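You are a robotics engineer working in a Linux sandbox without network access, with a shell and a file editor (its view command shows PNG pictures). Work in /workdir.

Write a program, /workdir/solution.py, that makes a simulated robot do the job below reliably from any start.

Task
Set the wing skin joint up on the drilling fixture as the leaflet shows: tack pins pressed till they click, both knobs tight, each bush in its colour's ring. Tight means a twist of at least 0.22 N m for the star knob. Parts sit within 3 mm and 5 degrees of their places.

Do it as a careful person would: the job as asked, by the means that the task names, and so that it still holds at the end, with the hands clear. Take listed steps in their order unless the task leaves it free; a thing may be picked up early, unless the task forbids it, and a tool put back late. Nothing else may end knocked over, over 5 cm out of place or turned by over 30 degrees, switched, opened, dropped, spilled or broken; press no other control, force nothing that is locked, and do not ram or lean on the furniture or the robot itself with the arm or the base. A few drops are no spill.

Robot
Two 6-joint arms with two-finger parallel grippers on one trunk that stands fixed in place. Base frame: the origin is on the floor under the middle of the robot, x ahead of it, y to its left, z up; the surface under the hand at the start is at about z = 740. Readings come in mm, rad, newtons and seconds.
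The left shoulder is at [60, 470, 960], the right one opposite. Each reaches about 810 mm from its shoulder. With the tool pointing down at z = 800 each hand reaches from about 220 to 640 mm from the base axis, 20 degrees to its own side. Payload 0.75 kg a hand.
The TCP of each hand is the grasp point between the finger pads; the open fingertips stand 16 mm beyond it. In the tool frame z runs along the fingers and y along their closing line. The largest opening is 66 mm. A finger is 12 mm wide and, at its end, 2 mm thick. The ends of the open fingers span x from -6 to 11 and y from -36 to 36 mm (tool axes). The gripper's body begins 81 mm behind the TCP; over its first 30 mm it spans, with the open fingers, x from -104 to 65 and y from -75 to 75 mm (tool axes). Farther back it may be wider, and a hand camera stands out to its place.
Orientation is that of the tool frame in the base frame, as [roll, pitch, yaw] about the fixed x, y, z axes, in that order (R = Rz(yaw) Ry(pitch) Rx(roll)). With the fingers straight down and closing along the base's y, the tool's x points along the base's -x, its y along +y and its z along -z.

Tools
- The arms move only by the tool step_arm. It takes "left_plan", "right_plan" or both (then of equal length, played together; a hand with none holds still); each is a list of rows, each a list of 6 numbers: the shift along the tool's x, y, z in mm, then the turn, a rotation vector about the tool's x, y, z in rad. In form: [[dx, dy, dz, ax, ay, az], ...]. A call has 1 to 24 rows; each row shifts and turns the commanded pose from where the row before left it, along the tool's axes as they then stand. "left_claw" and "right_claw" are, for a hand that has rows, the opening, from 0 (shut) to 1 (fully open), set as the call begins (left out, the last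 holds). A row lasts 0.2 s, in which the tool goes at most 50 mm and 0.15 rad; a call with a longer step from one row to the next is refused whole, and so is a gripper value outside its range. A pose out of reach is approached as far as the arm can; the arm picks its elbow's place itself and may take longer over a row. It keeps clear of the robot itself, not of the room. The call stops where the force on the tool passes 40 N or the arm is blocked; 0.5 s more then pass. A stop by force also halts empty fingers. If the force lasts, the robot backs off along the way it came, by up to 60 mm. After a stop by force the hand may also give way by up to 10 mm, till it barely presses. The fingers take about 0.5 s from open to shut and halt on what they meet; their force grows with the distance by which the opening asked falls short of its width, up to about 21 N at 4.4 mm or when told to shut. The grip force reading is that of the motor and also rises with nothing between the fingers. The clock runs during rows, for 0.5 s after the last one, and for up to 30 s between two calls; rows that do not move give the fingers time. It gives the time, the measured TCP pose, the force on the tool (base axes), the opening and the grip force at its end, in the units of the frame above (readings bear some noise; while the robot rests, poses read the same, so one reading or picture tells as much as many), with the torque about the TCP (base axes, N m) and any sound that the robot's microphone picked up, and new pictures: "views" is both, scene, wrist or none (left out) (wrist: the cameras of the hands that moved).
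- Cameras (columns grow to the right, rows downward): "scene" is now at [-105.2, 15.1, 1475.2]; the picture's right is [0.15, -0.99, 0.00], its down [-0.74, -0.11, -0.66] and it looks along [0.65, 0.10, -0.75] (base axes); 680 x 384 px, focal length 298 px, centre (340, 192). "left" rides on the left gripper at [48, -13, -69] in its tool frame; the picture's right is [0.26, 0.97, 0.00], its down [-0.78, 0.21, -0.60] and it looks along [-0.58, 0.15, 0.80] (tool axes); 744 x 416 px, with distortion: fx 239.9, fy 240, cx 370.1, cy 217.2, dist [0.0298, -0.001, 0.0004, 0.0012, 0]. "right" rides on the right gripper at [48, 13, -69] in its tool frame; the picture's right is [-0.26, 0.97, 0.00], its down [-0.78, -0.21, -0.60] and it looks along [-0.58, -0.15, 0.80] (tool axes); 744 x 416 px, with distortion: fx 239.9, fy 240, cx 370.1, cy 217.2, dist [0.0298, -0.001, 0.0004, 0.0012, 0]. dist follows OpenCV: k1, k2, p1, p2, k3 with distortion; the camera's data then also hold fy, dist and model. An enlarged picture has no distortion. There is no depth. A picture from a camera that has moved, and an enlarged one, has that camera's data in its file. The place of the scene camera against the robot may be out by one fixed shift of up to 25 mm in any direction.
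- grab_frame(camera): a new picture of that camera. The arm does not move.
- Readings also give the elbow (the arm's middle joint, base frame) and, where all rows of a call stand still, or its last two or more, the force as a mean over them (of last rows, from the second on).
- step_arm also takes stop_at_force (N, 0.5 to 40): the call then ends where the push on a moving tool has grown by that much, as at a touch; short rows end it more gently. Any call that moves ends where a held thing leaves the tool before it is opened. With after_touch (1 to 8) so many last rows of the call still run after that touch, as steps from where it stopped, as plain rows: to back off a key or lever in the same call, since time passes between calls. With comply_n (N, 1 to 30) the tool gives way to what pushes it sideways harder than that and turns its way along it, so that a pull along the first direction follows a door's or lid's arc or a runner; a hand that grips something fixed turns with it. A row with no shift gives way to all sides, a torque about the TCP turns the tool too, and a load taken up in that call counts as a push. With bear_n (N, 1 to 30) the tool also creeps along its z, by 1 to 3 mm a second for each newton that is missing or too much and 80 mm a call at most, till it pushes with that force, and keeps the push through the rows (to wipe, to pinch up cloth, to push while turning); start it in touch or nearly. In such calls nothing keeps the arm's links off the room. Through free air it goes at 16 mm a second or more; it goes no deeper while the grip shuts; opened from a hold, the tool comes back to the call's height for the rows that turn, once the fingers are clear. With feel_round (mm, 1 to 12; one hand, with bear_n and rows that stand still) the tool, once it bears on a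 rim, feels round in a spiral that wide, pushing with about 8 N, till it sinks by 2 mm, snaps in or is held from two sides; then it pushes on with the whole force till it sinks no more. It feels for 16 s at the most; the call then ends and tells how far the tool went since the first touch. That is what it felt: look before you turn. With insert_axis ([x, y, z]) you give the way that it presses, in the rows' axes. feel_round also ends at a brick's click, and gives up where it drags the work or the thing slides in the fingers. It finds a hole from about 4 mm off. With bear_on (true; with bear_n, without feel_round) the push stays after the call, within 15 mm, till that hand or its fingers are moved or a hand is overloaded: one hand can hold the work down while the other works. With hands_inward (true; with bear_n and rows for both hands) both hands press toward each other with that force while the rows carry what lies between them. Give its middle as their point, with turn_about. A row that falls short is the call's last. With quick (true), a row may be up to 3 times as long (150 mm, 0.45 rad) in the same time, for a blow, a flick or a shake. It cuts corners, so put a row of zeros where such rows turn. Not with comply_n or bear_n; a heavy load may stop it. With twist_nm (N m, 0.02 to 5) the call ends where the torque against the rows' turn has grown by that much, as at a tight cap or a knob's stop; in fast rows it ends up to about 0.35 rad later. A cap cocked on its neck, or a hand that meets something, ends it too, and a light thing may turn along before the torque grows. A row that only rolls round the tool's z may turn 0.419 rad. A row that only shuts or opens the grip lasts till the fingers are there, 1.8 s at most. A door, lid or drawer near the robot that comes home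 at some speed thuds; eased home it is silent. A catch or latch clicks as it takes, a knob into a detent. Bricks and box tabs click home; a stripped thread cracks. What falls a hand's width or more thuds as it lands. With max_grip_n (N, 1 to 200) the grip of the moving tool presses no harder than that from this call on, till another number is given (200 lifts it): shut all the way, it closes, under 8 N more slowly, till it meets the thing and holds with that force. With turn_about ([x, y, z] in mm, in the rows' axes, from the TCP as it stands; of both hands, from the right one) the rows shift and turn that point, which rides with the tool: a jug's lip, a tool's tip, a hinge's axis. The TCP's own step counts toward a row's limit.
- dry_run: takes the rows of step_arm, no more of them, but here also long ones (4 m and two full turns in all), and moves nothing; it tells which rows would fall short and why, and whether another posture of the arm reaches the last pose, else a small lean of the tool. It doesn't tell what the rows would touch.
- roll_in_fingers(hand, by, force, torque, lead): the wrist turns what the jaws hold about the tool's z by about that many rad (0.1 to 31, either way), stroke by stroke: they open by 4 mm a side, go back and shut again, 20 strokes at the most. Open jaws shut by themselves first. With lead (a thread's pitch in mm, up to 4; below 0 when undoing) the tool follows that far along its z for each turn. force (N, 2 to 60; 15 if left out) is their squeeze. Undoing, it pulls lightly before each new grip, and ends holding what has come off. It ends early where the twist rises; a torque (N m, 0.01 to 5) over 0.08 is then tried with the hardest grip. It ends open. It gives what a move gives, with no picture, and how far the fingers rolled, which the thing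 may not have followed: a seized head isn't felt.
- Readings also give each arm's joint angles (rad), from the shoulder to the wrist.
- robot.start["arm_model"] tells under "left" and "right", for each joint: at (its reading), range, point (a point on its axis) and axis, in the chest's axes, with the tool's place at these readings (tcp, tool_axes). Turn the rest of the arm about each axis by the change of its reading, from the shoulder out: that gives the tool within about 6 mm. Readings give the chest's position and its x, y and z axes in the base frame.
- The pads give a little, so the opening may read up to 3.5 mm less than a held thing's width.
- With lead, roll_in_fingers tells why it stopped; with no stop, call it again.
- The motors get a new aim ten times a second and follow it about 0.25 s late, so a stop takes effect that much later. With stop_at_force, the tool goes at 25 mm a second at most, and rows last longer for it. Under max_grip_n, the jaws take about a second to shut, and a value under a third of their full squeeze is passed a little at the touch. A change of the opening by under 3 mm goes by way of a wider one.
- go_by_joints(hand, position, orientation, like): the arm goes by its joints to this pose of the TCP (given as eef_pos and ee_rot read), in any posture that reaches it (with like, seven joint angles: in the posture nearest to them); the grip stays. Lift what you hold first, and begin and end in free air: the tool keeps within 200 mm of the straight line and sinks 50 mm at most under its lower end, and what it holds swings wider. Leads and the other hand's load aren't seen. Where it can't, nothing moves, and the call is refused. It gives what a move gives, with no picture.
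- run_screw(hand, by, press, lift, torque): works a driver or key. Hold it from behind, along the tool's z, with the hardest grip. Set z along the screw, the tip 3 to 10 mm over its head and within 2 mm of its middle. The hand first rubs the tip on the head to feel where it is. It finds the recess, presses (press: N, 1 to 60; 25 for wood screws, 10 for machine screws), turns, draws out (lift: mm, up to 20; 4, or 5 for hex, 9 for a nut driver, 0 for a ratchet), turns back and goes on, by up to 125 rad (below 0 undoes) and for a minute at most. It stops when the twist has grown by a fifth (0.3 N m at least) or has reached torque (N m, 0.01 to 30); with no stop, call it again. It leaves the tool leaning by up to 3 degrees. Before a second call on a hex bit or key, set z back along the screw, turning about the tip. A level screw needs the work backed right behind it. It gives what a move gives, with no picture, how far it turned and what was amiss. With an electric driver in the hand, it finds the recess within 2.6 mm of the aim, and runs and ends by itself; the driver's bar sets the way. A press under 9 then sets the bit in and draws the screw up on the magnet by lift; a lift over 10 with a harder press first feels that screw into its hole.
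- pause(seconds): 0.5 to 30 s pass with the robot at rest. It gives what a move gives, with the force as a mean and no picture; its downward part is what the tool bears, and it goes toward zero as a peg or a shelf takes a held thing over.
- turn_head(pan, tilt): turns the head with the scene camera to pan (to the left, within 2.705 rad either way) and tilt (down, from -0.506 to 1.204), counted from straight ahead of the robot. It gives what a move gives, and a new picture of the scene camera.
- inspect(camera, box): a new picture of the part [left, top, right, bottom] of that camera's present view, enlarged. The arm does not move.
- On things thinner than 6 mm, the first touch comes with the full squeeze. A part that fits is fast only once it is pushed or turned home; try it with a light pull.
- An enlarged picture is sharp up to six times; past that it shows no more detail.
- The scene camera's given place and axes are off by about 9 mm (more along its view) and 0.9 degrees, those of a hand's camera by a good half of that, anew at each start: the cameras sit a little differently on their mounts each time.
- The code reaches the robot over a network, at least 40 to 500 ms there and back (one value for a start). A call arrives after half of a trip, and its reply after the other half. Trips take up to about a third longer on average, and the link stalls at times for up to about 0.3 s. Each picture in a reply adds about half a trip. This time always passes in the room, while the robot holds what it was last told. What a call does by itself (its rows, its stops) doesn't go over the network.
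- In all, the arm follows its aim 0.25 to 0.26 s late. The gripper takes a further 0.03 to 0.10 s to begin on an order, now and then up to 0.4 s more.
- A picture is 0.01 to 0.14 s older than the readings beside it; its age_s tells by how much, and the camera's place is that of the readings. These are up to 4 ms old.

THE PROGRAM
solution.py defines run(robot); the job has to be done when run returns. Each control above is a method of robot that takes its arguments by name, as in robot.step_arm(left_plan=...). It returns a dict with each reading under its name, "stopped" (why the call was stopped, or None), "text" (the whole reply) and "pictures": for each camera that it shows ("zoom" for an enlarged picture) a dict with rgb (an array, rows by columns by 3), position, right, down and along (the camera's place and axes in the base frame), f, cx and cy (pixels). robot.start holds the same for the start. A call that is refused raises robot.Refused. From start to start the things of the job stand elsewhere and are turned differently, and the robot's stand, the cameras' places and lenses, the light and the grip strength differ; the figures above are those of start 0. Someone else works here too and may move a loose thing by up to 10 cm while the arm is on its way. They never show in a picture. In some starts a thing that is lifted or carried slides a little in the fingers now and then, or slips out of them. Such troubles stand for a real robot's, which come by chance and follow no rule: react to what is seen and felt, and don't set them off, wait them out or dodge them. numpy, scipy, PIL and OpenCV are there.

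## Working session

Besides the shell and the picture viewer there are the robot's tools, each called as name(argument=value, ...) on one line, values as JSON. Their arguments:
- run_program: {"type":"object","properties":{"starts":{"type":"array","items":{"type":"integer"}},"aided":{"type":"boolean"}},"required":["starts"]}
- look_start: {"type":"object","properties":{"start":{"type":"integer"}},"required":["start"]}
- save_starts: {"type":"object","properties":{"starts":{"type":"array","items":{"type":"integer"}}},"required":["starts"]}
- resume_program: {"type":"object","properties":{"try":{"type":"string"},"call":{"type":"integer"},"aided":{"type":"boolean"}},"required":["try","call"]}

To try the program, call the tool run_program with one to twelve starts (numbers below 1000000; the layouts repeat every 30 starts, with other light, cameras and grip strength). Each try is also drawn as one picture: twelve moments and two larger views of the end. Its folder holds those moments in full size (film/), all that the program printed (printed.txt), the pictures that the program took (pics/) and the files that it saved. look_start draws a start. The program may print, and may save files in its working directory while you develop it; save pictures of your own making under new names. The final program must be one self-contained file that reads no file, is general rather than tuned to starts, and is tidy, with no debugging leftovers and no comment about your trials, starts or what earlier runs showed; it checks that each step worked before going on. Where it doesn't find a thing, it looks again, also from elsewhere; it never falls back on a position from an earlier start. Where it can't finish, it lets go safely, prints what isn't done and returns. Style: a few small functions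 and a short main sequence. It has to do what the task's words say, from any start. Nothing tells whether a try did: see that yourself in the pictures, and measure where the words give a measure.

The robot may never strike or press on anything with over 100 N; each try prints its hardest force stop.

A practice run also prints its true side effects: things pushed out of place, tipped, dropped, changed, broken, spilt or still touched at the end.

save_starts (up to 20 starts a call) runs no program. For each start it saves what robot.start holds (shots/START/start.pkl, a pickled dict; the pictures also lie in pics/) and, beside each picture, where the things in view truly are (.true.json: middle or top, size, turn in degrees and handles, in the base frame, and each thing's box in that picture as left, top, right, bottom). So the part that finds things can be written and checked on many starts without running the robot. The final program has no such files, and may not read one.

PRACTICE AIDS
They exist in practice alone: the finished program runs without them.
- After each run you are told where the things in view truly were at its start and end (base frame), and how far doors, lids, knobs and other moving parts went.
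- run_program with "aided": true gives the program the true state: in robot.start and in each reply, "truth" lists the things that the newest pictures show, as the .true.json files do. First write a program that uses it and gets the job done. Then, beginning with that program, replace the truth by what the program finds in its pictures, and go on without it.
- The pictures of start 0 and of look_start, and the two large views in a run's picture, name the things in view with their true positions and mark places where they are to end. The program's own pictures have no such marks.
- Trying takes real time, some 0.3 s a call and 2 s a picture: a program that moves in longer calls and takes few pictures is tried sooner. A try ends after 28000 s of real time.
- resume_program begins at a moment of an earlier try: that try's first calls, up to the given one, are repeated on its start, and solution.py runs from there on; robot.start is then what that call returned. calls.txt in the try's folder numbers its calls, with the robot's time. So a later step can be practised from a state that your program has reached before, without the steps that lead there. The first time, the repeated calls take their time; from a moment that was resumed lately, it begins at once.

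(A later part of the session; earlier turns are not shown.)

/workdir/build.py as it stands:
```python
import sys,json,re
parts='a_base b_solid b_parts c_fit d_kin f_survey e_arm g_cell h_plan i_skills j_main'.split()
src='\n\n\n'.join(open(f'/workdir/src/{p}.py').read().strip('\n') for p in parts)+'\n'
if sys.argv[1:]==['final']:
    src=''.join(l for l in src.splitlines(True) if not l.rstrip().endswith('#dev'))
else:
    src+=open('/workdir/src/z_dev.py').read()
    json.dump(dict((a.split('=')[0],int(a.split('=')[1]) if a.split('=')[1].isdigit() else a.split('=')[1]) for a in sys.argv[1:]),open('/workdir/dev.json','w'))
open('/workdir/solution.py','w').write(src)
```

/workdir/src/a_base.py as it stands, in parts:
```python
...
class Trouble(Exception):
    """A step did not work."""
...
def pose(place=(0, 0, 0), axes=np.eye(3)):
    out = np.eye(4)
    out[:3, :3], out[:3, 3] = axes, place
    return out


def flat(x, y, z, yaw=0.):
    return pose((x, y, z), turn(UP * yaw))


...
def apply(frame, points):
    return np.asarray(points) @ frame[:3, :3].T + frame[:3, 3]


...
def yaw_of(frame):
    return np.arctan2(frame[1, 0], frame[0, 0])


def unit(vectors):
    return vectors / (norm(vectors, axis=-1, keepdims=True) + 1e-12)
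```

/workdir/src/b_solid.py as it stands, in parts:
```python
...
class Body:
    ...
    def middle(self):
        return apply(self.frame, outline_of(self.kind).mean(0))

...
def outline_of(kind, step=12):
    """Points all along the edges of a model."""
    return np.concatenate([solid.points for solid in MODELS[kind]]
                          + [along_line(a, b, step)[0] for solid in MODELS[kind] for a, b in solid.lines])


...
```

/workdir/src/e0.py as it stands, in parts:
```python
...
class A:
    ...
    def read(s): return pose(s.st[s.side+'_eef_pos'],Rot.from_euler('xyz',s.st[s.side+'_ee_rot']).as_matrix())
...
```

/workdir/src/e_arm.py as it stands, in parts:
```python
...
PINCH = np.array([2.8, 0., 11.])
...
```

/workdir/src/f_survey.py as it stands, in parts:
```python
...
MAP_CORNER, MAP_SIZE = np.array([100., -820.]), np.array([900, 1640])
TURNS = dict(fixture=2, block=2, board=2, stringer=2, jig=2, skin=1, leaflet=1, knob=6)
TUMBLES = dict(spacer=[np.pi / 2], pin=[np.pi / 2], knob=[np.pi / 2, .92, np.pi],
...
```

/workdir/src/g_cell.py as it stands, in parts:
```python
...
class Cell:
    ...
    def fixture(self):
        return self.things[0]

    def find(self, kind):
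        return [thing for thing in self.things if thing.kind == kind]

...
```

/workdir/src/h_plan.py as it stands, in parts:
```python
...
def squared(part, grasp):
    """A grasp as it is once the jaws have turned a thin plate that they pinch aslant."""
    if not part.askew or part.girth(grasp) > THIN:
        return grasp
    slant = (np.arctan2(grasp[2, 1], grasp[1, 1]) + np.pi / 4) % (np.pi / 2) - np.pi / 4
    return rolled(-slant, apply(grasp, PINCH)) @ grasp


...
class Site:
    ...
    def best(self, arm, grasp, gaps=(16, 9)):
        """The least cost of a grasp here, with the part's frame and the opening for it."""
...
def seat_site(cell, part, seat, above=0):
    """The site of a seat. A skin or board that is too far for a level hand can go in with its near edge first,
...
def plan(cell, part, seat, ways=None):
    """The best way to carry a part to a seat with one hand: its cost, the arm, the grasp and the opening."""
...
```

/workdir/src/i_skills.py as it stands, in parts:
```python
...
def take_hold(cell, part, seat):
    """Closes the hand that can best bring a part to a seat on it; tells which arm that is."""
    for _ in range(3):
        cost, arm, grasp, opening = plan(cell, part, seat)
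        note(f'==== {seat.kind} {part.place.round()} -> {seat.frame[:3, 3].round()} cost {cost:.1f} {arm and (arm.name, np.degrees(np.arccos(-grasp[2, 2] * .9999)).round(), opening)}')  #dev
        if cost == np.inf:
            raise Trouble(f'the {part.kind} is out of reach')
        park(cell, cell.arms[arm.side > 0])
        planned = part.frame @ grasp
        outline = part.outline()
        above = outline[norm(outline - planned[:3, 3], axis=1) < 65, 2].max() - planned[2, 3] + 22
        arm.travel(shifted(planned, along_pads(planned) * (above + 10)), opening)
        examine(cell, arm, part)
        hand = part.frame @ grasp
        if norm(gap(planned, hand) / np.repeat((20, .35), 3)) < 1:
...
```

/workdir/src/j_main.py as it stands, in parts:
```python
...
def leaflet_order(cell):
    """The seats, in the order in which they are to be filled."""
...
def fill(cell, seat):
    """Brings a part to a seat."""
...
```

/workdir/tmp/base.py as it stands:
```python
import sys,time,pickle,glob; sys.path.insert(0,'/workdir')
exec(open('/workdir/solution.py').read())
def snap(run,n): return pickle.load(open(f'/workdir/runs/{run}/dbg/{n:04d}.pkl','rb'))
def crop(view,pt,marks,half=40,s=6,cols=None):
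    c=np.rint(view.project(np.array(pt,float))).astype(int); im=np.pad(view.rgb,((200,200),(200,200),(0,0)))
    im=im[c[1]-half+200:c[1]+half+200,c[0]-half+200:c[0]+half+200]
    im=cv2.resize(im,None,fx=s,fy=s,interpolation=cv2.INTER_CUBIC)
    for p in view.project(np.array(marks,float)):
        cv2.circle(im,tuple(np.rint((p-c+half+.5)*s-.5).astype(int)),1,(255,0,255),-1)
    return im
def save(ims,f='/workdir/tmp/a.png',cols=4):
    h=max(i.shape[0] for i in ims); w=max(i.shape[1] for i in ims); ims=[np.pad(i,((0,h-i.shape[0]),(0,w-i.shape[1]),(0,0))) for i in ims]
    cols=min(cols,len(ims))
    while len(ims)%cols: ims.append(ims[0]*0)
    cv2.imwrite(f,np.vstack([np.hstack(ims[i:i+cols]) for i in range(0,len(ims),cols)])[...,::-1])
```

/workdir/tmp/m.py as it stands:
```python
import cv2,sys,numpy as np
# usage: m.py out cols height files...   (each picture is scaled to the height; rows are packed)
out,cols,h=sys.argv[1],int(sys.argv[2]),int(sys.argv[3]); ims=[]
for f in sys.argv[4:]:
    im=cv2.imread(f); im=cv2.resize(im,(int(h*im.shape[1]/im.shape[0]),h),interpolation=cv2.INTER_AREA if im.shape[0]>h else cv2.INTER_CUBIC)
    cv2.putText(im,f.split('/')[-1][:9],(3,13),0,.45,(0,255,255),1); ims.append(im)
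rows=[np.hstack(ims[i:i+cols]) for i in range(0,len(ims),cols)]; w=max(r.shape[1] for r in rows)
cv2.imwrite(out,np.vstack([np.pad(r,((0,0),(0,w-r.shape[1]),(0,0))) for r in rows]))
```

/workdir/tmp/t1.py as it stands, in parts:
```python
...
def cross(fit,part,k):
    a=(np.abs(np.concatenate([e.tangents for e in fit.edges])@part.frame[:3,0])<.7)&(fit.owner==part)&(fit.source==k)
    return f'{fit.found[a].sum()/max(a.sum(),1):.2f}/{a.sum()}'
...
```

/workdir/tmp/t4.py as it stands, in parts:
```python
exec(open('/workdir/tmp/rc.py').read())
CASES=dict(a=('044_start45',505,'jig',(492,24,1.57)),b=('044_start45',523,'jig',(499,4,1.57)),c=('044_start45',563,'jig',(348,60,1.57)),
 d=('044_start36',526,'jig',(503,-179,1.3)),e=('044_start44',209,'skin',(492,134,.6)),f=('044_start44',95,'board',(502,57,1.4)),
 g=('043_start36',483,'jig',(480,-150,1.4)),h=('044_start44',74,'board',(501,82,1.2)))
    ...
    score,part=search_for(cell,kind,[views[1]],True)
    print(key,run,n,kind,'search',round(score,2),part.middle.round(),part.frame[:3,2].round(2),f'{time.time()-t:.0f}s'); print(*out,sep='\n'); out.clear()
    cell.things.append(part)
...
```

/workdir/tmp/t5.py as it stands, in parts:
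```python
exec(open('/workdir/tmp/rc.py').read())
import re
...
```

View /workdir/tmp/b.png

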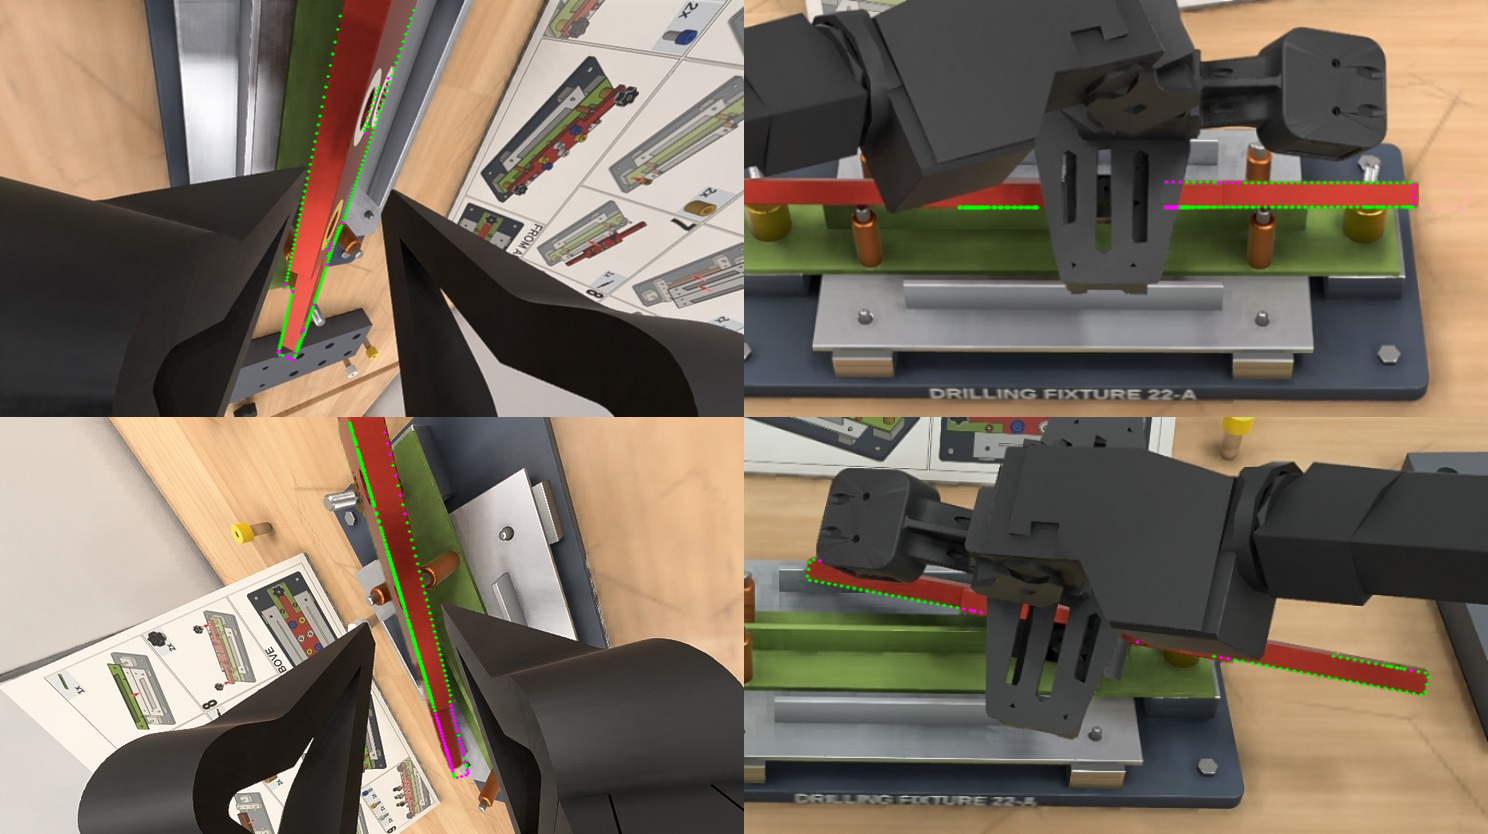

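```bash
cd /workdir && cat > tmp/t6.py <<'EOF'
exec(open('/workdir/tmp/rc.py').read())
def put(part,middle,z,yaw):
    z=unit(np.array(z,float)); x=np.array([np.cos(yaw),np.sin(yaw),0]); x=unit(x-z*(x@z))
    part.frame=pose(middle,np.c_[x,np.cross(z,x),z])@pose(-outline_of(part.kind).mean(0))
def carry(cell,part,seat):
    t=time.time(); c,a,g,o=plan(cell,part,seat)
    if c==np.inf: raise Trouble('out of reach')
    cost,frame,_=seat_site(cell,part,seat,5).best(a,squared(part,g),(6,))
    print(f'  carry {part.kind} {part.middle.round()} {part.frame[:3,2].round(2)} -> {seat.frame[:3,3].round()} cost {c:.1f}',a.name,o,'pinch',apply(g,PINCH).round(),'hand z',(part.frame@g)[:3,2].round(2),'y',(part.frame@g)[:3,1].round(2),'set z',frame[:3,2].round(2),f'{time.time()-t:.0f}s')
    part.frame=seat.frame
def draw_out(cell,jig): print('draw out'); return False
note=lambda t: print('  ',t)
def go(name,cell,kind):
    print(name); t=time.time()
    seat=next(s for s in leaflet_order(cell) if s.kind==kind)
    try: fill(cell,seat)
    except Trouble as e: print('  !!',e)
    print(f'  {time.time()-t:.0f}s',flush=True)
def load(run,n):
    cell=snap(run,n)[0]; cell.last_seen={}; return cell
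if 'a' in sys.argv[1]:
    cell=load('044_start43',74); print(cell.find('stringer')[0].place,cell.find('board')[0].place,np.degrees(yaw_of(cell.find('board')[0].frame)))
    put(cell.find('board')[0],(377,130,751),(.1,.03,.99),yaw_of(cell.find('board')[0].frame)); go('lodged board',cell,'board')
if 'b' in sys.argv[1]:
    cell=load('044_start36',543); put(cell.find('jig')[0],(390.6,-59.3,764.3),(-.56,0,.83),yaw_of(cell.fixture.frame)); go('leaning jig',cell,'jig')
if 'c' in sys.argv[1]:
    cell=load('044_start45',546); put(cell.find('jig')[0],(398,50,749),(.22,0,-.98),yaw_of(cell.fixture.frame)); go('upside-down jig leaning',cell,'jig')
    cell=load('044_start45',546); put(cell.find('jig')[0],(348,78,745),(0,0,-1),yaw_of(cell.fixture.frame)); go('upside-down jig',cell,'jig')
if 'd' in sys.argv[1]:
    for kind,z,h in (('board',(0,0,-1),747.6),('board',(1,0,0),765),('skin',(.4,0,-.9),755),('skin',(-.4,0,-.9),755),('stringer',(.6,0,-.8),755),('stringer',(-.6,0,-.8),755)):
        cell=load('044_start44',52)
        for s in cell.find('stringer'): s.frame=flat(400,-500,740,0)
        put(cell.find(kind)[0],(340,30,h),z,1.57); go(f'{kind} {z}',cell,kind)
EOF
export OMP_NUM_THREADS=1; (timeout 550 python tmp/t6.py abc > tmp/o1.txt 2>&1 & timeout 550 python tmp/t6.py d > tmp/o2.txt 2>&1; wait); cat tmp/o1.txt tmp/o2.txt
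```

```text
[355.642  52.641 740.   ] [356.254 213.535 740.   ] 114.63891504906393
lodged board
   direct inf stop-over inf least 0.5
  carry board [377. 130. 751.] [0.1  0.03 0.99] -> [368. 377. 740.] cost 15.4 left 66.0 pinch [20.  0. 10.] hand z [ 0.03 -0.3  -0.95] y [-0.9  -0.41  0.1 ] set z [0. 0. 1.] 0s
  carry board [368. 377. 748.] [0. 0. 1.] -> [503.  77. 752.] cost 1.6 left 66.0 pinch [-0. -0. 10.] hand z [ 0.12 -0.12 -0.98] y [0.71 0.71 0.  ] set z [0. 0. 1.] 0s
  1s
leaning jig
  carry jig [391. -59. 764.] [-0.56  0.    0.83] -> [328.  -1. 740.] cost 22.3 right 66.0 pinch [ 0. -0.  8.] hand z [ 0.56  0.   -0.83] y [-0.83  0.01 -0.56] set z [0. 0. 1.] 0s
  carry jig [328.  -1. 747.] [0. 0. 1.] -> [493. -61. 800.] cost 1.5 right 66.0 pinch [0. 0. 9.] hand z [ 0.    0.34 -0.94] y [-1.  0.  0.] set z [0. 0. 1.] 0s
  1s
upside-down jig leaning
  !! out of reach
  0s
upside-down jig
  carry jig [348.  78. 745.] [ 0.  0. -1.] -> [467.  30. 804.] cost 2.7 left 66.0 pinch [ 0. -0.  4.] hand z [-0.   -0.25 -0.97] y [ 1. -0. -0.] set z [ 0. -0. -1.] 0s
  carry jig [469.  30. 794.] [-0.43  0.   -0.9 ] -> [345.  60. 740.] cost 72.1 left 28.0 pinch [ -0. -20.   6.] hand z [ 0.59 -0.   -0.81] y [ 0.81 -0.    0.59] set z [-0.87  0.    0.5 ] 0s
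  carry jig [345.  60. 747.] [0. 0. 1.] -> [510.  30. 800.] cost 2.1 left 66.0 pinch [0. 0. 8.] hand z [-0.   -0.42 -0.91] y [ 1. -0.  0.] set z [0. 0. 1.] 0s
  1s
board (0, 0, -1)
  !! the fallen board cannot be grasped
  0s
board (1, 0, 0)
  carry board [340.  30. 765.] [1. 0. 0.] -> [370. -34. 740.] cost 22.8 left 31.2 pinch [ 0. 16.  8.] hand z [-0. -0. -1.] y [ 1. -0. -0.] set z [ 0.87 -0.    0.5 ] 0s
  carry board [370. -34. 748.] [0. 0. 1.] -> [505.  26. 752.] cost 1.9 left 66.0 pinch [ 0.  0. 10.] hand z [-0.   -0.42 -0.91] y [ 1. -0.  0.] set z [0. 0. 1.] 0s
  2s
skin (0.4, 0, -0.9)
  carry skin [340.  30. 755.] [ 0.41  0.   -0.91] -> [340. -64. 740.] cost 75.9 left 19.6 pinch [-0. 28.  2.] hand z [-0.59 -0.25 -0.77] y [ 0.79 -0.   -0.61] set z [ 0.87 -0.    0.5 ] 0s
   direct inf stop-over 11.2 least 6.4
  carry skin [337. -64. 745.] [0. 0. 1.] -> [340.  -4. 740.] cost 3.0 right 20.0 pinch [ 0. 12. 13.] hand z [ 0.  0. -1.] y [-1.  0.  0.] set z [0. 0. 1.] 0s
  carry skin [343.  -4. 745.] [0. 0. 1.] -> [543.  26. 768.] cost 8.2 left 20.0 pinch [-15.  12.  13.] hand z [ 0.   -0.64 -0.77] y [1. 0. 0.] set z [0. 0. 1.] 0s
  1s
skin (-0.4, 0, -0.9)
  !! the fallen skin cannot be grasped
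  0s
stringer (0.6, 0, -0.8)
  carry stringer [340.  30. 755.] [ 0.6  0.  -0.8] -> [370.  -4. 740.] cost 58.4 left 19.7 pinch [ 0. 20.  2.] hand z [-0.61 -0.25 -0.76] y [ 0.78 -0.   -0.63] set z [ 0.87 -0.    0.5 ] 0s
  carry stringer [370.  -4. 745.] [0. 0. 1.] -> [505.  26. 772.] cost 1.9 left 20.0 pinch [ 0.  0. 13.] hand z [-0.   -0.42 -0.91] y [ 1. -0.  0.] set z [0. 0. 1.] 0s
  0s
stringer (-0.6, 0, -0.8)
  !! the fallen stringer cannot be grasped
  0s
```

```bash
cd /workdir && cp -r src old/v9/src_askew2 && python build.py minutes=36 seed=3 drop@43=board:1,board:1,stringer:1,stringer:1,stringer:1,stringer:1 only@43=board,skin,stringer drop@44=skin:1,skin:1,skin:1,skin:1,skin:1,stringer:1,stringer:1 only@44=board,skin,stringer drop@36=jig:1,jig:1,jig:1,jig:1,jig:1 only@36=board,skin,stringer,pin,spacer,jig drop@45=stringer:1,jig:1,jig:1,jig:1,jig:1 only@45=board,skin,stringer,pin,spacer,jig && cat dev.json
```

```text
{"minutes": 36, "seed": 3, "drop@43": "board:1,board:1,stringer:1,stringer:1,stringer:1,stringer:1", "only@43": "board,skin,stringer", "drop@44": "skin:1,skin:1,skin:1,skin:1,skin:1,stringer:1,stringer:1", "only@44": "board,skin,stringer", "drop@36": "jig:1,jig:1,jig:1,jig:1,jig:1", "only@36": "board,skin,stringer,pin,spacer,jig", "drop@45": "stringer:1,jig:1,jig:1,jig:1,jig:1", "only@45": "board,skin,stringer,pin,spacer,jig"}
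```

run_program(starts=[43,44,36,45])

```text
start 43: the program ran to its end; ended at 633 s after 308 calls; force stops 0; side effects: none; picture: runs/045_start43/film.png
truly, at the start (base frame, mm): backing board middle [369.0, 347.0, 748.0], turned -84.0 degrees; skin panel middle [583.0, 398.0, 752.0], turned 6.0 degrees; skin panel middle [532.0, 578.0, 752.0], turned 140.0 degrees; primed splice stringer middle [357.0, 66.0, 752.0], turned -84.0 degrees; drill jig bar middle [466.0, -166.0, 746.0], turned 0.0 degrees; blue slip bush middle [740.0, -407.0, 761.0], turned -22.0 degrees; blue slip bush middle [340.0, -428.0, 761.0], turned -22.0 degrees; yellow slip bush middle [387.0, -439.0, 761.0], turned 128.0 degrees; yellow slip bush middle [605.0, -408.0, 761.0], turned 65.0 degrees; white slip bush middle [383.0, -510.0, 761.0], turned 99.0 degrees; white slip bush middle [482.0, -103.0, 761.0], turned 102.0 degrees; brass spacer middle [392.0, -249.0, 752.0], turned 172.0 degrees; brass spacer middle [341.0, -233.0, 752.0], turned -30.0 degrees; copper tack pin middle [452.0, -246.0, 784.0], turned -98.0 degrees; copper tack pin middle [446.0, -296.0, 784.0], turned -98.0 degrees; copper tack pin middle [498.0, -253.0, 784.0], turned -98.0 degrees
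truly, at the end (base frame, mm): backing board middle [500.0, 89.0, 760.0], turned -90.0 degrees; skin panel middle [539.0, 90.0, 780.0], turned -90.0 degrees; skin panel middle [462.0, 90.0, 780.0], turned 90.0 degrees; primed splice stringer middle [369.0, 71.0, 752.0], turned -90.0 degrees; drill jig bar middle [466.0, -166.0, 746.0], turned 0.0 degrees; blue slip bush middle [740.0, -407.0, 761.0], turned -22.0 degrees; blue slip bush middle [340.0, -428.0, 761.0], turned -22.0 degrees; yellow slip bush middle [387.0, -439.0, 761.0], turned 128.0 degrees; yellow slip bush middle [605.0, -408.0, 761.0], turned 65.0 degrees; white slip bush middle [383.0, -510.0, 761.0], turned 99.0 degrees; white slip bush middle [482.0, -103.0, 761.0], turned 102.0 degrees; brass spacer middle [392.0, -249.0, 752.0], turned 172.0 degrees; brass spacer middle [341.0, -233.0, 752.0], turned -30.0 degrees; copper tack pin middle [452.0, -246.0, 784.0], turned -98.0 degrees; copper tack pin middle [446.0, -296.0, 784.0], turned -98.0 degrees; copper tack pin middle [498.0, -253.0, 784.0], turned -98.0 degrees
Mishap: dev drop board at [497. 133. 868.].
Mishap: dev drop board at [496. 121. 851.].
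Mishap: dev drop stringer at [394.  49. 869.].
Mishap: dev drop stringer at [429.  52. 868.].
Mishap: the stringer is not as it seemed.
Mishap: the fallen stringer cannot be grasped.
Mishap: the fallen stringer cannot be grasped.
Mishap: the fallen stringer cannot be grasped.
Mishap: the fallen stringer cannot be grasped.
Mishap: the fallen stringer cannot be grasped.
Mishap: the fallen stringer cannot be grasped.
Mishap: the fallen stringer cannot be grasped.
Mishap: the fallen stringer cannot be grasped.
Mishap: the fallen stringer cannot be grasped.
Mishap: the fallen stringer cannot be grasped.
Mishap: the fallen stringer cannot be grasped.
Mishap: the fallen stringer cannot be grasped.
Mishap: the fallen stringer cannot be grasped.
Not done: stringer (too many mishaps).

start 44: the program ran to its end; ended at 303 s after 148 calls; force stops 0; side effects: none; picture: runs/045_start44/film.png
truly, at the start (base frame, mm): backing board middle [318.0, 344.0, 748.0], turned -91.0 degrees; skin panel middle [497.0, 308.0, 752.0], turned -179.0 degrees; skin panel middle [498.0, 457.0, 752.0], turned 5.0 degrees; primed splice stringer middle [374.0, 33.0, 752.0], turned -89.0 degrees; drill jig bar middle [522.0, -219.0, 746.0], turned 0.0 degrees; blue slip bush middle [367.0, -324.0, 761.0], turned -156.0 degrees; blue slip bush middle [385.0, -403.0, 761.0], turned -80.0 degrees; yellow slip bush middle [597.0, -101.0, 761.0], turned -122.0 degrees; yellow slip bush middle [450.0, -410.0, 761.0], turned -47.0 degrees; white slip bush middle [501.0, -488.0, 761.0], turned -7.0 degrees; white slip bush middle [325.0, -400.0, 761.0], turned 164.0 degrees; brass spacer middle [341.0, -508.0, 752.0], turned 83.0 degrees; brass spacer middle [317.0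, -331.0, 752.0], turned 175.0 degrees; copper tack pin middle [448.0, -318.0, 784.0], turned -89.0 degrees; copper tack pin middle [449.0, -368.0, 784.0], turned -89.0 degrees; copper tack pin middle [494.0, -317.0, 784.0], turned -89.0 degrees
truly, at the end (base frame, mm): backing board middle [500.0, 39.0, 760.0], turned -90.0 degrees; skin panel middle [497.0, 308.0, 752.0], turned -179.0 degrees; skin panel middle [565.0, 129.0, 803.0], turned -55.0 degrees; primed splice stringer middle [374.0, 33.0, 752.0], turned -89.0 degrees; drill jig bar middle [522.0, -219.0, 746.0], turned 0.0 degrees; blue slip bush middle [367.0, -324.0, 761.0], turned -156.0 degrees; blue slip bush middle [385.0, -403.0, 761.0], turned -80.0 degrees; yellow slip bush middle [597.0, -101.0, 761.0], turned -122.0 degrees; yellow slip bush middle [450.0, -410.0, 761.0], turned -47.0 degrees; white slip bush middle [501.0, -488.0, 761.0], turned -7.0 degrees; white slip bush middle [325.0, -400.0, 761.0], turned 164.0 degrees; brass spacer middle [341.0, -508.0, 752.0], turned 83.0 degrees; brass spacer middle [317.0, -331.0, 752.0], turned 175.0 degrees; copper tack pin middle [448.0, -318.0, 784.0], turned -89.0 degrees; copper tack pin middle [449.0, -368.0, 784.0], turned -89.0 degrees; copper tack pin middle [494.0, -317.0, 784.0], turned -89.0 degrees
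Mishap: dev drop skin at [528. 141. 860.].
Mishap: the fallen skin cannot be grasped.
Mishap: the fallen skin cannot be grasped.
Mishap: the fallen skin cannot be grasped.
Mishap: the fallen skin cannot be grasped.
Mishap: the fallen skin cannot be grasped.
Mishap: the fallen skin cannot be grasped.
Mishap: the fallen skin cannot be grasped.
Not done: skin, skin, stringer (too many mishaps).

start 36: the program ran to its end; ended at 1613 s after 740 calls; force stops 0; side effects: none; picture: runs/045_start36/film.png
truly, at the start (base frame, mm): backing board middle [304.0, 280.0, 748.0], turned -91.0 degrees; skin panel middle [493.0, 229.0, 752.0], turned 3.0 degrees; skin panel middle [687.0, 379.0, 752.0], turned -169.0 degrees; primed splice stringer middle [365.0, -33.0, 752.0], turned -92.0 degrees; drill jig bar middle [451.0, -312.0, 746.0], turned -179.0 degrees; blue slip bush middle [572.0, -519.0, 761.0], turned -166.0 degrees; blue slip bush middle [401.0, -402.0, 761.0], turned 104.0 degrees; yellow slip bush middle [339.0, -474.0, 761.0], turned 106.0 degrees; yellow slip bush middle [711.0, -282.0, 761.0], turned -6.0 degrees; white slip bush middle [606.0, -136.0, 761.0], turned 88.0 degrees; white slip bush middle [595.0, -565.0, 761.0], turned 80.0 degrees; brass spacer middle [410.0, -598.0, 752.0], turned 43.0 degrees; brass spacer middle [280.0, -220.0, 752.0], turned 97.0 degrees; copper tack pin middle [477.0, -417.0, 784.0], turned -88.0 degrees; copper tack pin middle [479.0, -467.0, 784.0], turned -88.0 degrees; copper tack pin middle [523.0, -416.0, 784.0], turned -88.0 degrees
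truly, at the end (base frame, mm): backing board middle [501.0, -60.0, 760.0], turned -90.0 degrees; skin panel middle [539.0, -60.0, 780.0], turned -90.0 degrees; skin panel middle [462.0, -60.0, 780.0], turned 90.0 degrees; primed splice stringer middle [501.0, -60.0, 784.0], turned -90.0 degrees; drill jig bar middle [500.0, -60.0, 806.0], turned 90.0 degrees; blue slip bush middle [572.0, -519.0, 761.0], turned -166.0 degrees; blue slip bush middle [463.0, -301.0, 761.0], turned 102.0 degrees; yellow slip bush middle [339.0, -474.0, 761.0], turned 106.0 degrees; yellow slip bush middle [711.0, -282.0, 761.0], turned -6.0 degrees; white slip bush middle [606.0, -136.0, 761.0], turned 88.0 degrees; white slip bush middle [595.0, -565.0, 761.0], turned 80.0 degrees; brass spacer middle [500.0, -215.0, 788.0], turned 102.0 degrees; brass spacer middle [500.0, 95.0, 788.0], turned 128.0 degrees; copper tack pin middle [521.0, -160.0, 788.0], turned -48.0 degrees; copper tack pin middle [479.0, -160.0, 788.0], turned -34.0 degrees; copper tack pin middle [521.0, 40.0, 788.0], turned 32.0 degrees
Mishap: dev drop jig at [ 501. -187.  874.].
Mishap: the fingers met something above the jig.
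Mishap: dev drop jig at [400.   1. 862.].
Mishap: dev drop jig at [ 470. -111.  869.].
Mishap: dev drop jig at [428. -17. 866.].
Mishap: dev drop jig at [471. -52. 866.].
The joint is set up.

start 45: the program ran to its end; ended at 422 s after 212 calls; force stops 0; side effects: none; picture: runs/045_start45/film.png
truly, at the start (base frame, mm): backing board middle [294.0, 329.0, 748.0], turned -79.0 degrees; skin panel middle [504.0, 268.0, 752.0], turned 0.0 degrees; skin panel middle [551.0, 513.0, 752.0], turned -71.0 degrees; primed splice stringer middle [358.0, 22.0, 752.0], turned -87.0 degrees; drill jig bar middle [453.0, -201.0, 746.0], turned 1.0 degrees; blue slip bush middle [347.0, -352.0, 761.0], turned 136.0 degrees; blue slip bush middle [623.0, -100.0, 761.0], turned -48.0 degrees; yellow slip bush middle [309.0, -262.0, 761.0], turned -176.0 degrees; yellow slip bush middle [689.0, -373.0, 761.0], turned -43.0 degrees; white slip bush middle [660.0, -421.0, 761.0], turned -10.0 degrees; white slip bush middle [358.0, -269.0, 761.0], turned -78.0 degrees; brass spacer middle [369.0, -442.0, 752.0], turned -128.0 degrees; brass spacer middle [370.0, -530.0, 752.0], turned 124.0 degrees; copper tack pin middle [444.0, -292.0, 784.0], turned -90.0 degrees; copper tack pin middle [444.0, -342.0, 784.0], turned -90.0 degrees; copper tack pin middle [490.0, -292.0, 784.0], turned -90.0 degrees
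truly, at the end (base frame, mm): backing board middle [500.0, 39.0, 760.0], turned 90.0 degrees; skin panel middle [461.0, 40.0, 780.0], turned 90.0 degrees; skin panel middle [538.0, 39.0, 780.0], turned -90.0 degrees; primed splice stringer middle [347.0, 100.0, 752.0], turned -90.0 degrees; drill jig bar middle [453.0, -201.0, 746.0], turned 1.0 degrees; blue slip bush middle [347.0, -352.0, 761.0], turned 136.0 degrees; blue slip bush middle [623.0, -100.0, 761.0], turned -48.0 degrees; yellow slip bush middle [309.0, -262.0, 761.0], turned -176.0 degrees; yellow slip bush middle [689.0, -373.0, 761.0], turned -43.0 degrees; white slip bush middle [660.0, -421.0, 761.0], turned -10.0 degrees; white slip bush middle [358.0, -269.0, 761.0], turned -78.0 degrees; brass spacer middle [369.0, -442.0, 752.0], turned -128.0 degrees; brass spacer middle [370.0, -530.0, 752.0], turned 124.0 degrees; copper tack pin middle [444.0, -292.0, 784.0], turned -90.0 degrees; copper tack pin middle [444.0, -342.0, 784.0], turned -90.0 degrees; copper tack pin middle [490.0, -292.0, 784.0], turned -90.0 degrees
Mishap: dev drop stringer at [480.  18. 865.].
Mishap: the stringer is not as it seemed.
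Mishap: the fallen stringer cannot be grasped.
Mishap: the fallen stringer cannot be grasped.
Mishap: the fallen stringer cannot be grasped.
Mishap: the fallen stringer cannot be grasped.
Mishap: the fallen stringer cannot be grasped.
Mishap: the fallen stringer cannot be grasped.
Not done: stringer, pin, pin, pin, pin, spacer, spacer, jig (too many mishaps).
```

```bash
cd /workdir; for s in 43 45; do grep -v "settle\|anchor\|text:\| check \|askew" runs/045_start$s/out.txt | grep -A32 "dev drop stringer" | cut -c1-150 | tail -45; echo; done; grep -v "settle\|anchor\|text:\| check " runs/045_start44/out.txt | grep -A50 "dev drop" | cut -c1-150; ls runs/045_start44/film runs/045_start44/pics | tail -32
```

```text
 193    438   320   maybe 0.32 [ 767. -433.  750.] [ 0.89 -0.44  0.08]
 193    438   320   maybe 0.05 [ 773. -431.  750.] [-0.06 -1.    0.06]
 193    438   320   maybe 0.13 [ 771. -437.  750.] [0.45 0.89 0.04]
 193    438   320   maybe 0.05 [ 768. -438.  750.] [0.78 0.62 0.07]
 193    438   320   maybe 0.17 [ 774. -436.  752.] [-0.  0. -1.]
 193    438   320 recheck blue 0.58 [ 740. -420.  771.]
 193    438   320   maybe 0.96 [382.  47. 745.] [0. 0. 1.]
 193    438   320 find stringer 0.96 (array([381.7,  46.9, 745.3]), array([0., 0., 1.]))
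 193    438   320 ==== stringer [382.  47. 740.] -> [503.  77. 772.] cost 0.7 ('left', np.float64(15.0), np.float64(20.0))
 197    450   327 look stringer 0.94/766 |x| 1.1
 197    450   327 examined 0.94 [382.  47. 745.] [0. 0. 1.]
 201    460   333 pick width 3.7 miss [ 0.62   0.666  0.21  -0.001  0.003  0.002]
 207    475   344 !! dev drop stringer at [429.  52. 868.]
 216    490   356   maybe 0.58 [ 740. -420.  771.] [0. 0. 1.]
 216    490   356   maybe 0.30 [ 775. -437.  750.] [-0.89  0.44  0.07]
 216    490   356   maybe 0.12 [ 776. -437.  750.] [-1.   -0.04  0.08]
 216    490   356   maybe 0.12 [ 775. -438.  750.] [-0.47  0.88  0.09]
 216    490   356   maybe 0.11 [ 772. -440.  750.] [-0.11  0.99  0.09]
 216    490   356   maybe 0.08 [ 775. -432.  750.] [-0.81 -0.58  0.12]
 216    490   356   maybe 0.12 [ 772. -434.  750.] [-0.43 -0.9   0.05]
 216    490   356   maybe 0.32 [ 767. -433.  750.] [ 0.89 -0.44  0.08]
 216    490   356   maybe 0.05 [ 773. -431.  750.] [-0.07 -1.    0.06]
 216    490   356   maybe 0.13 [ 771. -437.  750.] [0.45 0.89 0.04]
 216    490   356   maybe 0.05 [ 768. -439.  750.] [0.79 0.62 0.07]
 216    490   356   maybe 0.17 [ 774. -437.  752.] [-0.  0. -1.]
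 216    490   356 recheck blue 0.58 [ 740. -420.  771.]
 216    490   356   maybe 0.32 [314.  52. 745.] [0. 0. 1.]
 216    490   356   maybe 0.20 [315.  94. 745.] [0. 0. 1.]
 216    490   356   maybe 0.11 [310.   5. 745.] [0. 0. 1.]
 217    490   360   maybe 0.82 [300.  55. 775.] [ 0.41 -0.17 -0.9 ]
 217    490   360 find stringer 0.82 (array([299.9,  55.1, 774.9]), array([ 0.41, -0.17, -0.9 ]))
 217    490   361 ==== stringer [298.  56. 780.] -> [368.  47. 740.] cost 71.7 ('left', np.float64(119.0), np.float64(19.7))
 221    507   370 look stringer 0.39/388 |x| 4.0
 221    507   375 rival now 0.75 [311.  40. 758.] [ 0.59 -0.03 -0.81]
 221    507   376 examined 0.75 [311.  40. 758.] [ 0.59 -0.03 -0.81]
 221    507   376 ==== stringer [308.  40. 762.] -> [368.  47. 740.] cost 60.6 ('left', np.float64(119.0), np.float64(19.7))
 224    519   382 look stringer 0.97/509 |x| 1.6
 224    519   382 examined 0.97 [311.  41. 757.] [ 0.58 -0.03 -0.81]
 229    534   389 pick width 8.9 miss [ 2.941 -0.069 -2.368  0.    -0.01   0.002]
 235    546   399 look stringer 0.27/121 fixture 0.85/136 skin 1.00/111 skin 1.00/159 |x| 3.8
 235    546   399 again 0.27
 235    546   399 again 0.85
 235    546   399 in hand [-6.517 -0.589 -4.685  0.01  -0.013  0.002] hand [-0.534  0.22  -0.048  0.003  0.005 -0.001]
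 242    560   408 look stringer 0.90/119 fixture 0.96/80 skin 0.98/83 skin 0.96/119 |x| 1.4
 242    560   408 released stringer 0.90 off [ 3.525 -0.033  0.     0.     0.    -0.011]

 143    310   245 !! dev drop stringer at [480.  18. 865.]
 151    324   255   maybe -0.23 [499.  14. 745.] [0. 0. 1.]
 151    324   255   maybe 0.28 [472.  22. 784.] [-0.03 -0.05  1.  ]
 151    324   255   maybe 0.30 [465.  20. 793.] [-0.02 -0.07  1.  ]
 151    324   255   maybe -0.22 [502.  56. 745.] [0. 0. 1.]
 151    324   255   maybe 0.22 [463.  55. 794.] [-0.02 -0.    1.  ]
 151    324   255   maybe -0.26 [497. -35. 745.] [0. 0. 1.]
 152    324   260   maybe 0.73 [452.  21. 794.] [-0.36 -0.01 -0.93]
 152    324   260 find stringer 0.73 (array([451.8,  21.4, 794.3]), array([-0.36, -0.01, -0.93]))
 152    324   260 ==== stringer [454.  21. 799.] -> [375.  90. 740.] cost 77.0 ('left', np.float64(119.0), np.float64(19.7))
 156    339   268 look stringer 0.98/242 |x| 1.9
 156    339   268 examined 0.98 [454.  20. 793.] [-0.41  0.   -0.91]
 161    353   275 pick width 6.9 miss [ 9.286  3.213 -1.746  0.006  0.01   0.027]
 167    364   287 look stringer 0.79/520 fixture 0.86/280 skin 0.84/198 |x| 3.0
 167    364   288 again 0.790273556231003
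 167    364   288 again 0.790273556231003
 167    364   288 again 0.790273556231003
 167    364   288 again 0.790273556231003
 167    364   288 again 0.790273556231003
 167    364   289 again 0.790273556231003
 167    364   289 again 0.790273556231003
 167    364   289 in hand [-0.631  0.745  1.638 -0.025 -0.     0.015] hand [-0.148 -0.319  0.757 -0.001  0.    -0.004]
 175    381   301 look stringer 0.23/40 fixture 0.88/83 skin 0.56/46 |x| 2.2
 175    381   302 released stringer 0.23 off [4.736 0.025 0.    0.    0.    0.002]
 175    381   302 ==== stringer [380.  90. 740.] -> [510.  30. 772.] cost 2.1 ('left', np.float64(25.0), np.float64(20.0))
 179    389   307 look stringer 0.29/212 |x| 3.2
 179    389   313 rival now 0.94 [358.  90. 739.] [-0. -0. -1.]
 179    389   313 examined 0.94 [358.  90. 739.] [-0. -0. -1.]
 179    389   313 !! the stringer is not as it seemed
 188    412   327 !! the fallen stringer cannot be grasped
 191    412   330 !! the fallen stringer cannot be grasped
 194    412   332   maybe 0.02 [ 377. -454.  779.] [0.01 0.02 1.  ]
 194    412   332   maybe 0.00 [ 379. -541.  779.] [-0.01  0.    1.  ]

 112    269   204 !! dev drop skin at [528. 141. 860.]
 120    283   215   maybe 0.22 [617. 131. 745.] [0. 0. 1.]
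 120    283   215   maybe 0.23 [622. 132. 745.] [0. 0. 1.]
 120    283   215   maybe 0.15 [611. 160. 745.] [0. 0. 1.]
 120    283   215   maybe 0.23 [616. 160. 745.] [0. 0. 1.]
 120    283   215   maybe 0.19 [628.  93. 745.] [0. 0. 1.]
 120    283   215   maybe 0.10 [629.  93. 745.] [0. 0. 1.]
 120    283   215   maybe 0.54 [598. 101. 773.] [0.08 0.   1.  ]
 120    283   215   maybe 0.53 [594. 101. 773.] [ 0.03 -0.    1.  ]
 121    283   219   askew 0.57 0.62 [552. 131. 813.] [ 0.24 -0.18  0.95] [ 0.41 -0.87 -0.27]
 121    283   219   askew 0.56 0.62 [558. 134. 806.] [ 0.21 -0.16  0.96] [ 0.38 -0.9  -0.23]
 121    283   219   askew 0.42 0.59 [576. 136. 791.] [0.99 0.12 0.09] [-0.11  0.99 -0.07]
 121    283   220   askew 0.44 0.57 [597. 149. 765.] [0.1  0.15 0.98] [ 0.04 -0.99  0.14]
 121    283   220   askew 0.47 0.58 [583. 143. 780.] [0.12 0.09 0.99] [ 0.11 -0.99  0.07]
 121    283   220   askew 0.39 0.56 [573. 135. 792.] [0.99 0.16 0.06] [-0.16  0.99  0.03]
 121    283   220   askew 0.39 0.59 [574. 136. 792.] [0.99 0.13 0.1 ] [-0.13  0.99 -0.02]
 121    283   220   askew 0.40 0.56 [573. 135. 792.] [0.98 0.16 0.07] [-0.16  0.99  0.03]
 121    283   220   askew 0.48 0.59 [597. 153. 767.] [ 0.05 -0.07  1.  ] [ 0.25 -0.97 -0.08]
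 121    283   220   askew 0.35 0.51 [554. 111. 804.] [-0.97 -0.23 -0.12] [-0.23  0.97  0.06]
 121    283   220   askew 0.51 0.58 [600. 154. 764.] [ 0.06 -0.09  0.99] [ 0.27 -0.96 -0.1 ]
 121    283   220   askew 0.37 0.56 [559. 117. 798.] [-0.92 -0.36 -0.16] [-0.39  0.89  0.25]
 121    283   220   askew 0.34 0.51 [554. 110. 805.] [-0.96 -0.25 -0.13] [-0.26  0.96  0.09]
 121    283   220   askew 0.91 0.69 [569. 118. 786.] [-0.26  0.3  -0.92] [ 0.51 -0.77 -0.39]
 121    283   220   askew 0.48 0.59 [597. 153. 767.] [ 0.05 -0.06  1.  ] [ 0.24 -0.97 -0.07]
 121    283   220   askew 0.48 0.59 [596. 152. 768.] [ 0.06 -0.07  1.  ] [ 0.25 -0.97 -0.08]
 121    283   221   askew 0.32 0.47 [544. 100. 817.] [-0.99 -0.06 -0.13] [-0.04  0.99 -0.14]
 121    283   221   askew 0.62 0.53 [585. 110. 773.] [-0.08  0.06 -1.  ] [ 0.25 -0.97 -0.08]
 121    283   221   askew 0.64 0.52 [571. 120. 785.] [-0.08  0.03 -1.  ] [ 0.22 -0.97 -0.05]
 121    283   221   askew 0.63 0.53 [576. 119. 781.] [-0.08  0.04 -1.  ] [ 0.23 -0.97 -0.05]
 121    283   221   askew 0.66 0.51 [570. 119. 787.] [-0.08  0.01 -1.  ] [ 0.2  -0.98 -0.02]
 121    283   221   askew 0.60 0.55 [578. 113. 779.] [-0.11  0.11 -0.99] [ 0.3  -0.94 -0.14]
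 121    283   221   askew 0.36 0.42 [625. 154. 748.] [0.42 0.06 0.91] [-0.13  0.99 -0.  ]
 121    283   221   askew 0.41 0.59 [590. 136. 777.] [0.99 0.08 0.1 ] [-0.08  1.   -0.05]
 121    283   221   maybe 0.77 [571. 119. 786.] [-0.22  0.32 -0.92]
 121    283   221 find skin 0.77 (array([570.7, 118.6, 785.7]), array([-0.22,  0.32, -0.92]))
 121    283   221 !! the fallen skin cannot be grasped
 124    283   226 !! the fallen skin cannot be grasped
 127    283   228 !! the fallen skin cannot be grasped
 130    283   231 !! the fallen skin cannot be grasped
 133    283   234 !! the fallen skin cannot be grasped
 136    283   236   maybe 0.02 [ 319. -344.  780.] [-0.03  0.01  1.  ]
 136    283   237   maybe 0.02 [ 342. -520.  780.] [-0.01  0.01  1.  ]
 136    283   237   maybe 0.49 [ 496. -381.  787.] [-0.01 -0.    1.  ]
 136    283   237   maybe 0.00 [ 542. -380.  787.] [-0.01 -0.01  1.  ]
 136    283   237   maybe 0.00 [ 542. -330.  787.] [0. 0. 1.]
 136    283   237   maybe 0.00 [ 588. -379.  787.] [-0.   -0.01  1.  ]
 136    283   237   maybe 0.00 [ 588. -329.  787.] [-0.  0.  1.]
 136    283   237   maybe 0.00 [ 634. -378.  786.] [-0.03  0.01  1.  ]
 136    283   237   maybe 0.00 [ 633. -328.  786.] [-0.04  0.01  1.  ]
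 137    283   238   maybe -0.04 [ 566. -247.  758.] [ 1.    0.01 -0.03]
 137    283   238   maybe -0.04 [ 570. -248.  758.] [0.9  0.43 0.01]
162_zoom.json
162_zoom.png
163_zoom.json
163_zoom.png
165_zoom.json
165_zoom.png
166_zoom.json
166_zoom.png
167_zoom.json
167_zoom.png
168_zoom.json
168_zoom.png
169_zoom.json
169_zoom.png
170_zoom.json
170_zoom.png
171_zoom.json
171_zoom.png
172_zoom.json
172_zoom.png
173_zoom.json
173_zoom.png
174_zoom.json
174_zoom.png
175_zoom.json
175_zoom.png
176_zoom.json
176_zoom.png
177_zoom.json
177_zoom.png
178_zoom.json
178_zoom.png
```

```bash
cd /workdir && grep -v "settle\|anchor\|text:\| check \|askew\|maybe" runs/045_start43/out.txt | awk '$1>=235 && $1<=260' | cut -c1-150; ls runs/045_start44/pics | grep png | tr '\n' ' ' | cut -c1-100; grep -n "inspect" runs/045_start44/calls.txt | awk '{print NR, $0}' | sed -n 45,56p | cut -c1-120; python tmp/m.py tmp/o.jpg 2 417 runs/045_start45/dbg/0167.jpg runs/045_start45/dbg/0175.jpg runs/045_start45/dbg/0179.jpg runs/045_start43/dbg/0242.jpg runs/045_start43/dbg/0235.jpg  runs/045_start43/dbg/0246.jpg
```

```text
 235    546   399 look stringer 0.27/121 fixture 0.85/136 skin 1.00/111 skin 1.00/159 |x| 3.8
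 235    546   399 again 0.27
 235    546   399 again 0.85
 235    546   399 in hand [-6.517 -0.589 -4.685  0.01  -0.013  0.002] hand [-0.534  0.22  -0.048  0.003  0.005 -0.001]
 242    560   408 look stringer 0.90/119 fixture 0.96/80 skin 0.98/83 skin 0.96/119 |x| 1.4
 242    560   408 released stringer 0.90 off [ 3.525 -0.033  0.     0.     0.    -0.011]
 242    560   409 ==== stringer [371.  47. 740.] -> [503.  77. 772.] cost 0.7 ('left', np.float64(15.0), np.float64(20.0))
 246    568   413 look stringer 0.40/601 |x| 3.7
 246    568   420 rival now 0.97 [371.  58. 740.] [ 0.  0. -1.]
 246    568   420 examined 0.97 [371.  58. 740.] [ 0.  0. -1.]
 246    568   420 !! the stringer is not as it seemed
 256    593   434 recheck blue 0.59 [ 741. -420.  771.]
 256    593   434 !! the fallen stringer cannot be grasped
 260    593   439 recheck blue 0.59 [ 741. -420.  771.]
 260    593   439 !! the fallen stringer cannot be grasped
000_left.png 000_right.png 000_scene.png 006_zoom.png 009_zoom.png 015_zoom.png 017_zoom.png 018_sce
45 132:132 294.5 s inspect
46 133:133 294.7 s inspect
47 134:134 295.7 s inspect
48 135:135 295.9 s inspect
49 136:136 296.1 s inspect
50 137:137 297.5 s inspect
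51 138:138 298.0 s inspect
52 139:139 298.6 s inspect
53 140:140 299.1 s inspect
54 141:141 299.7 s inspect
55 142:142 300.2 s inspect
56 143:143 301.1 s inspect
```

View /workdir/tmp/o.jpg

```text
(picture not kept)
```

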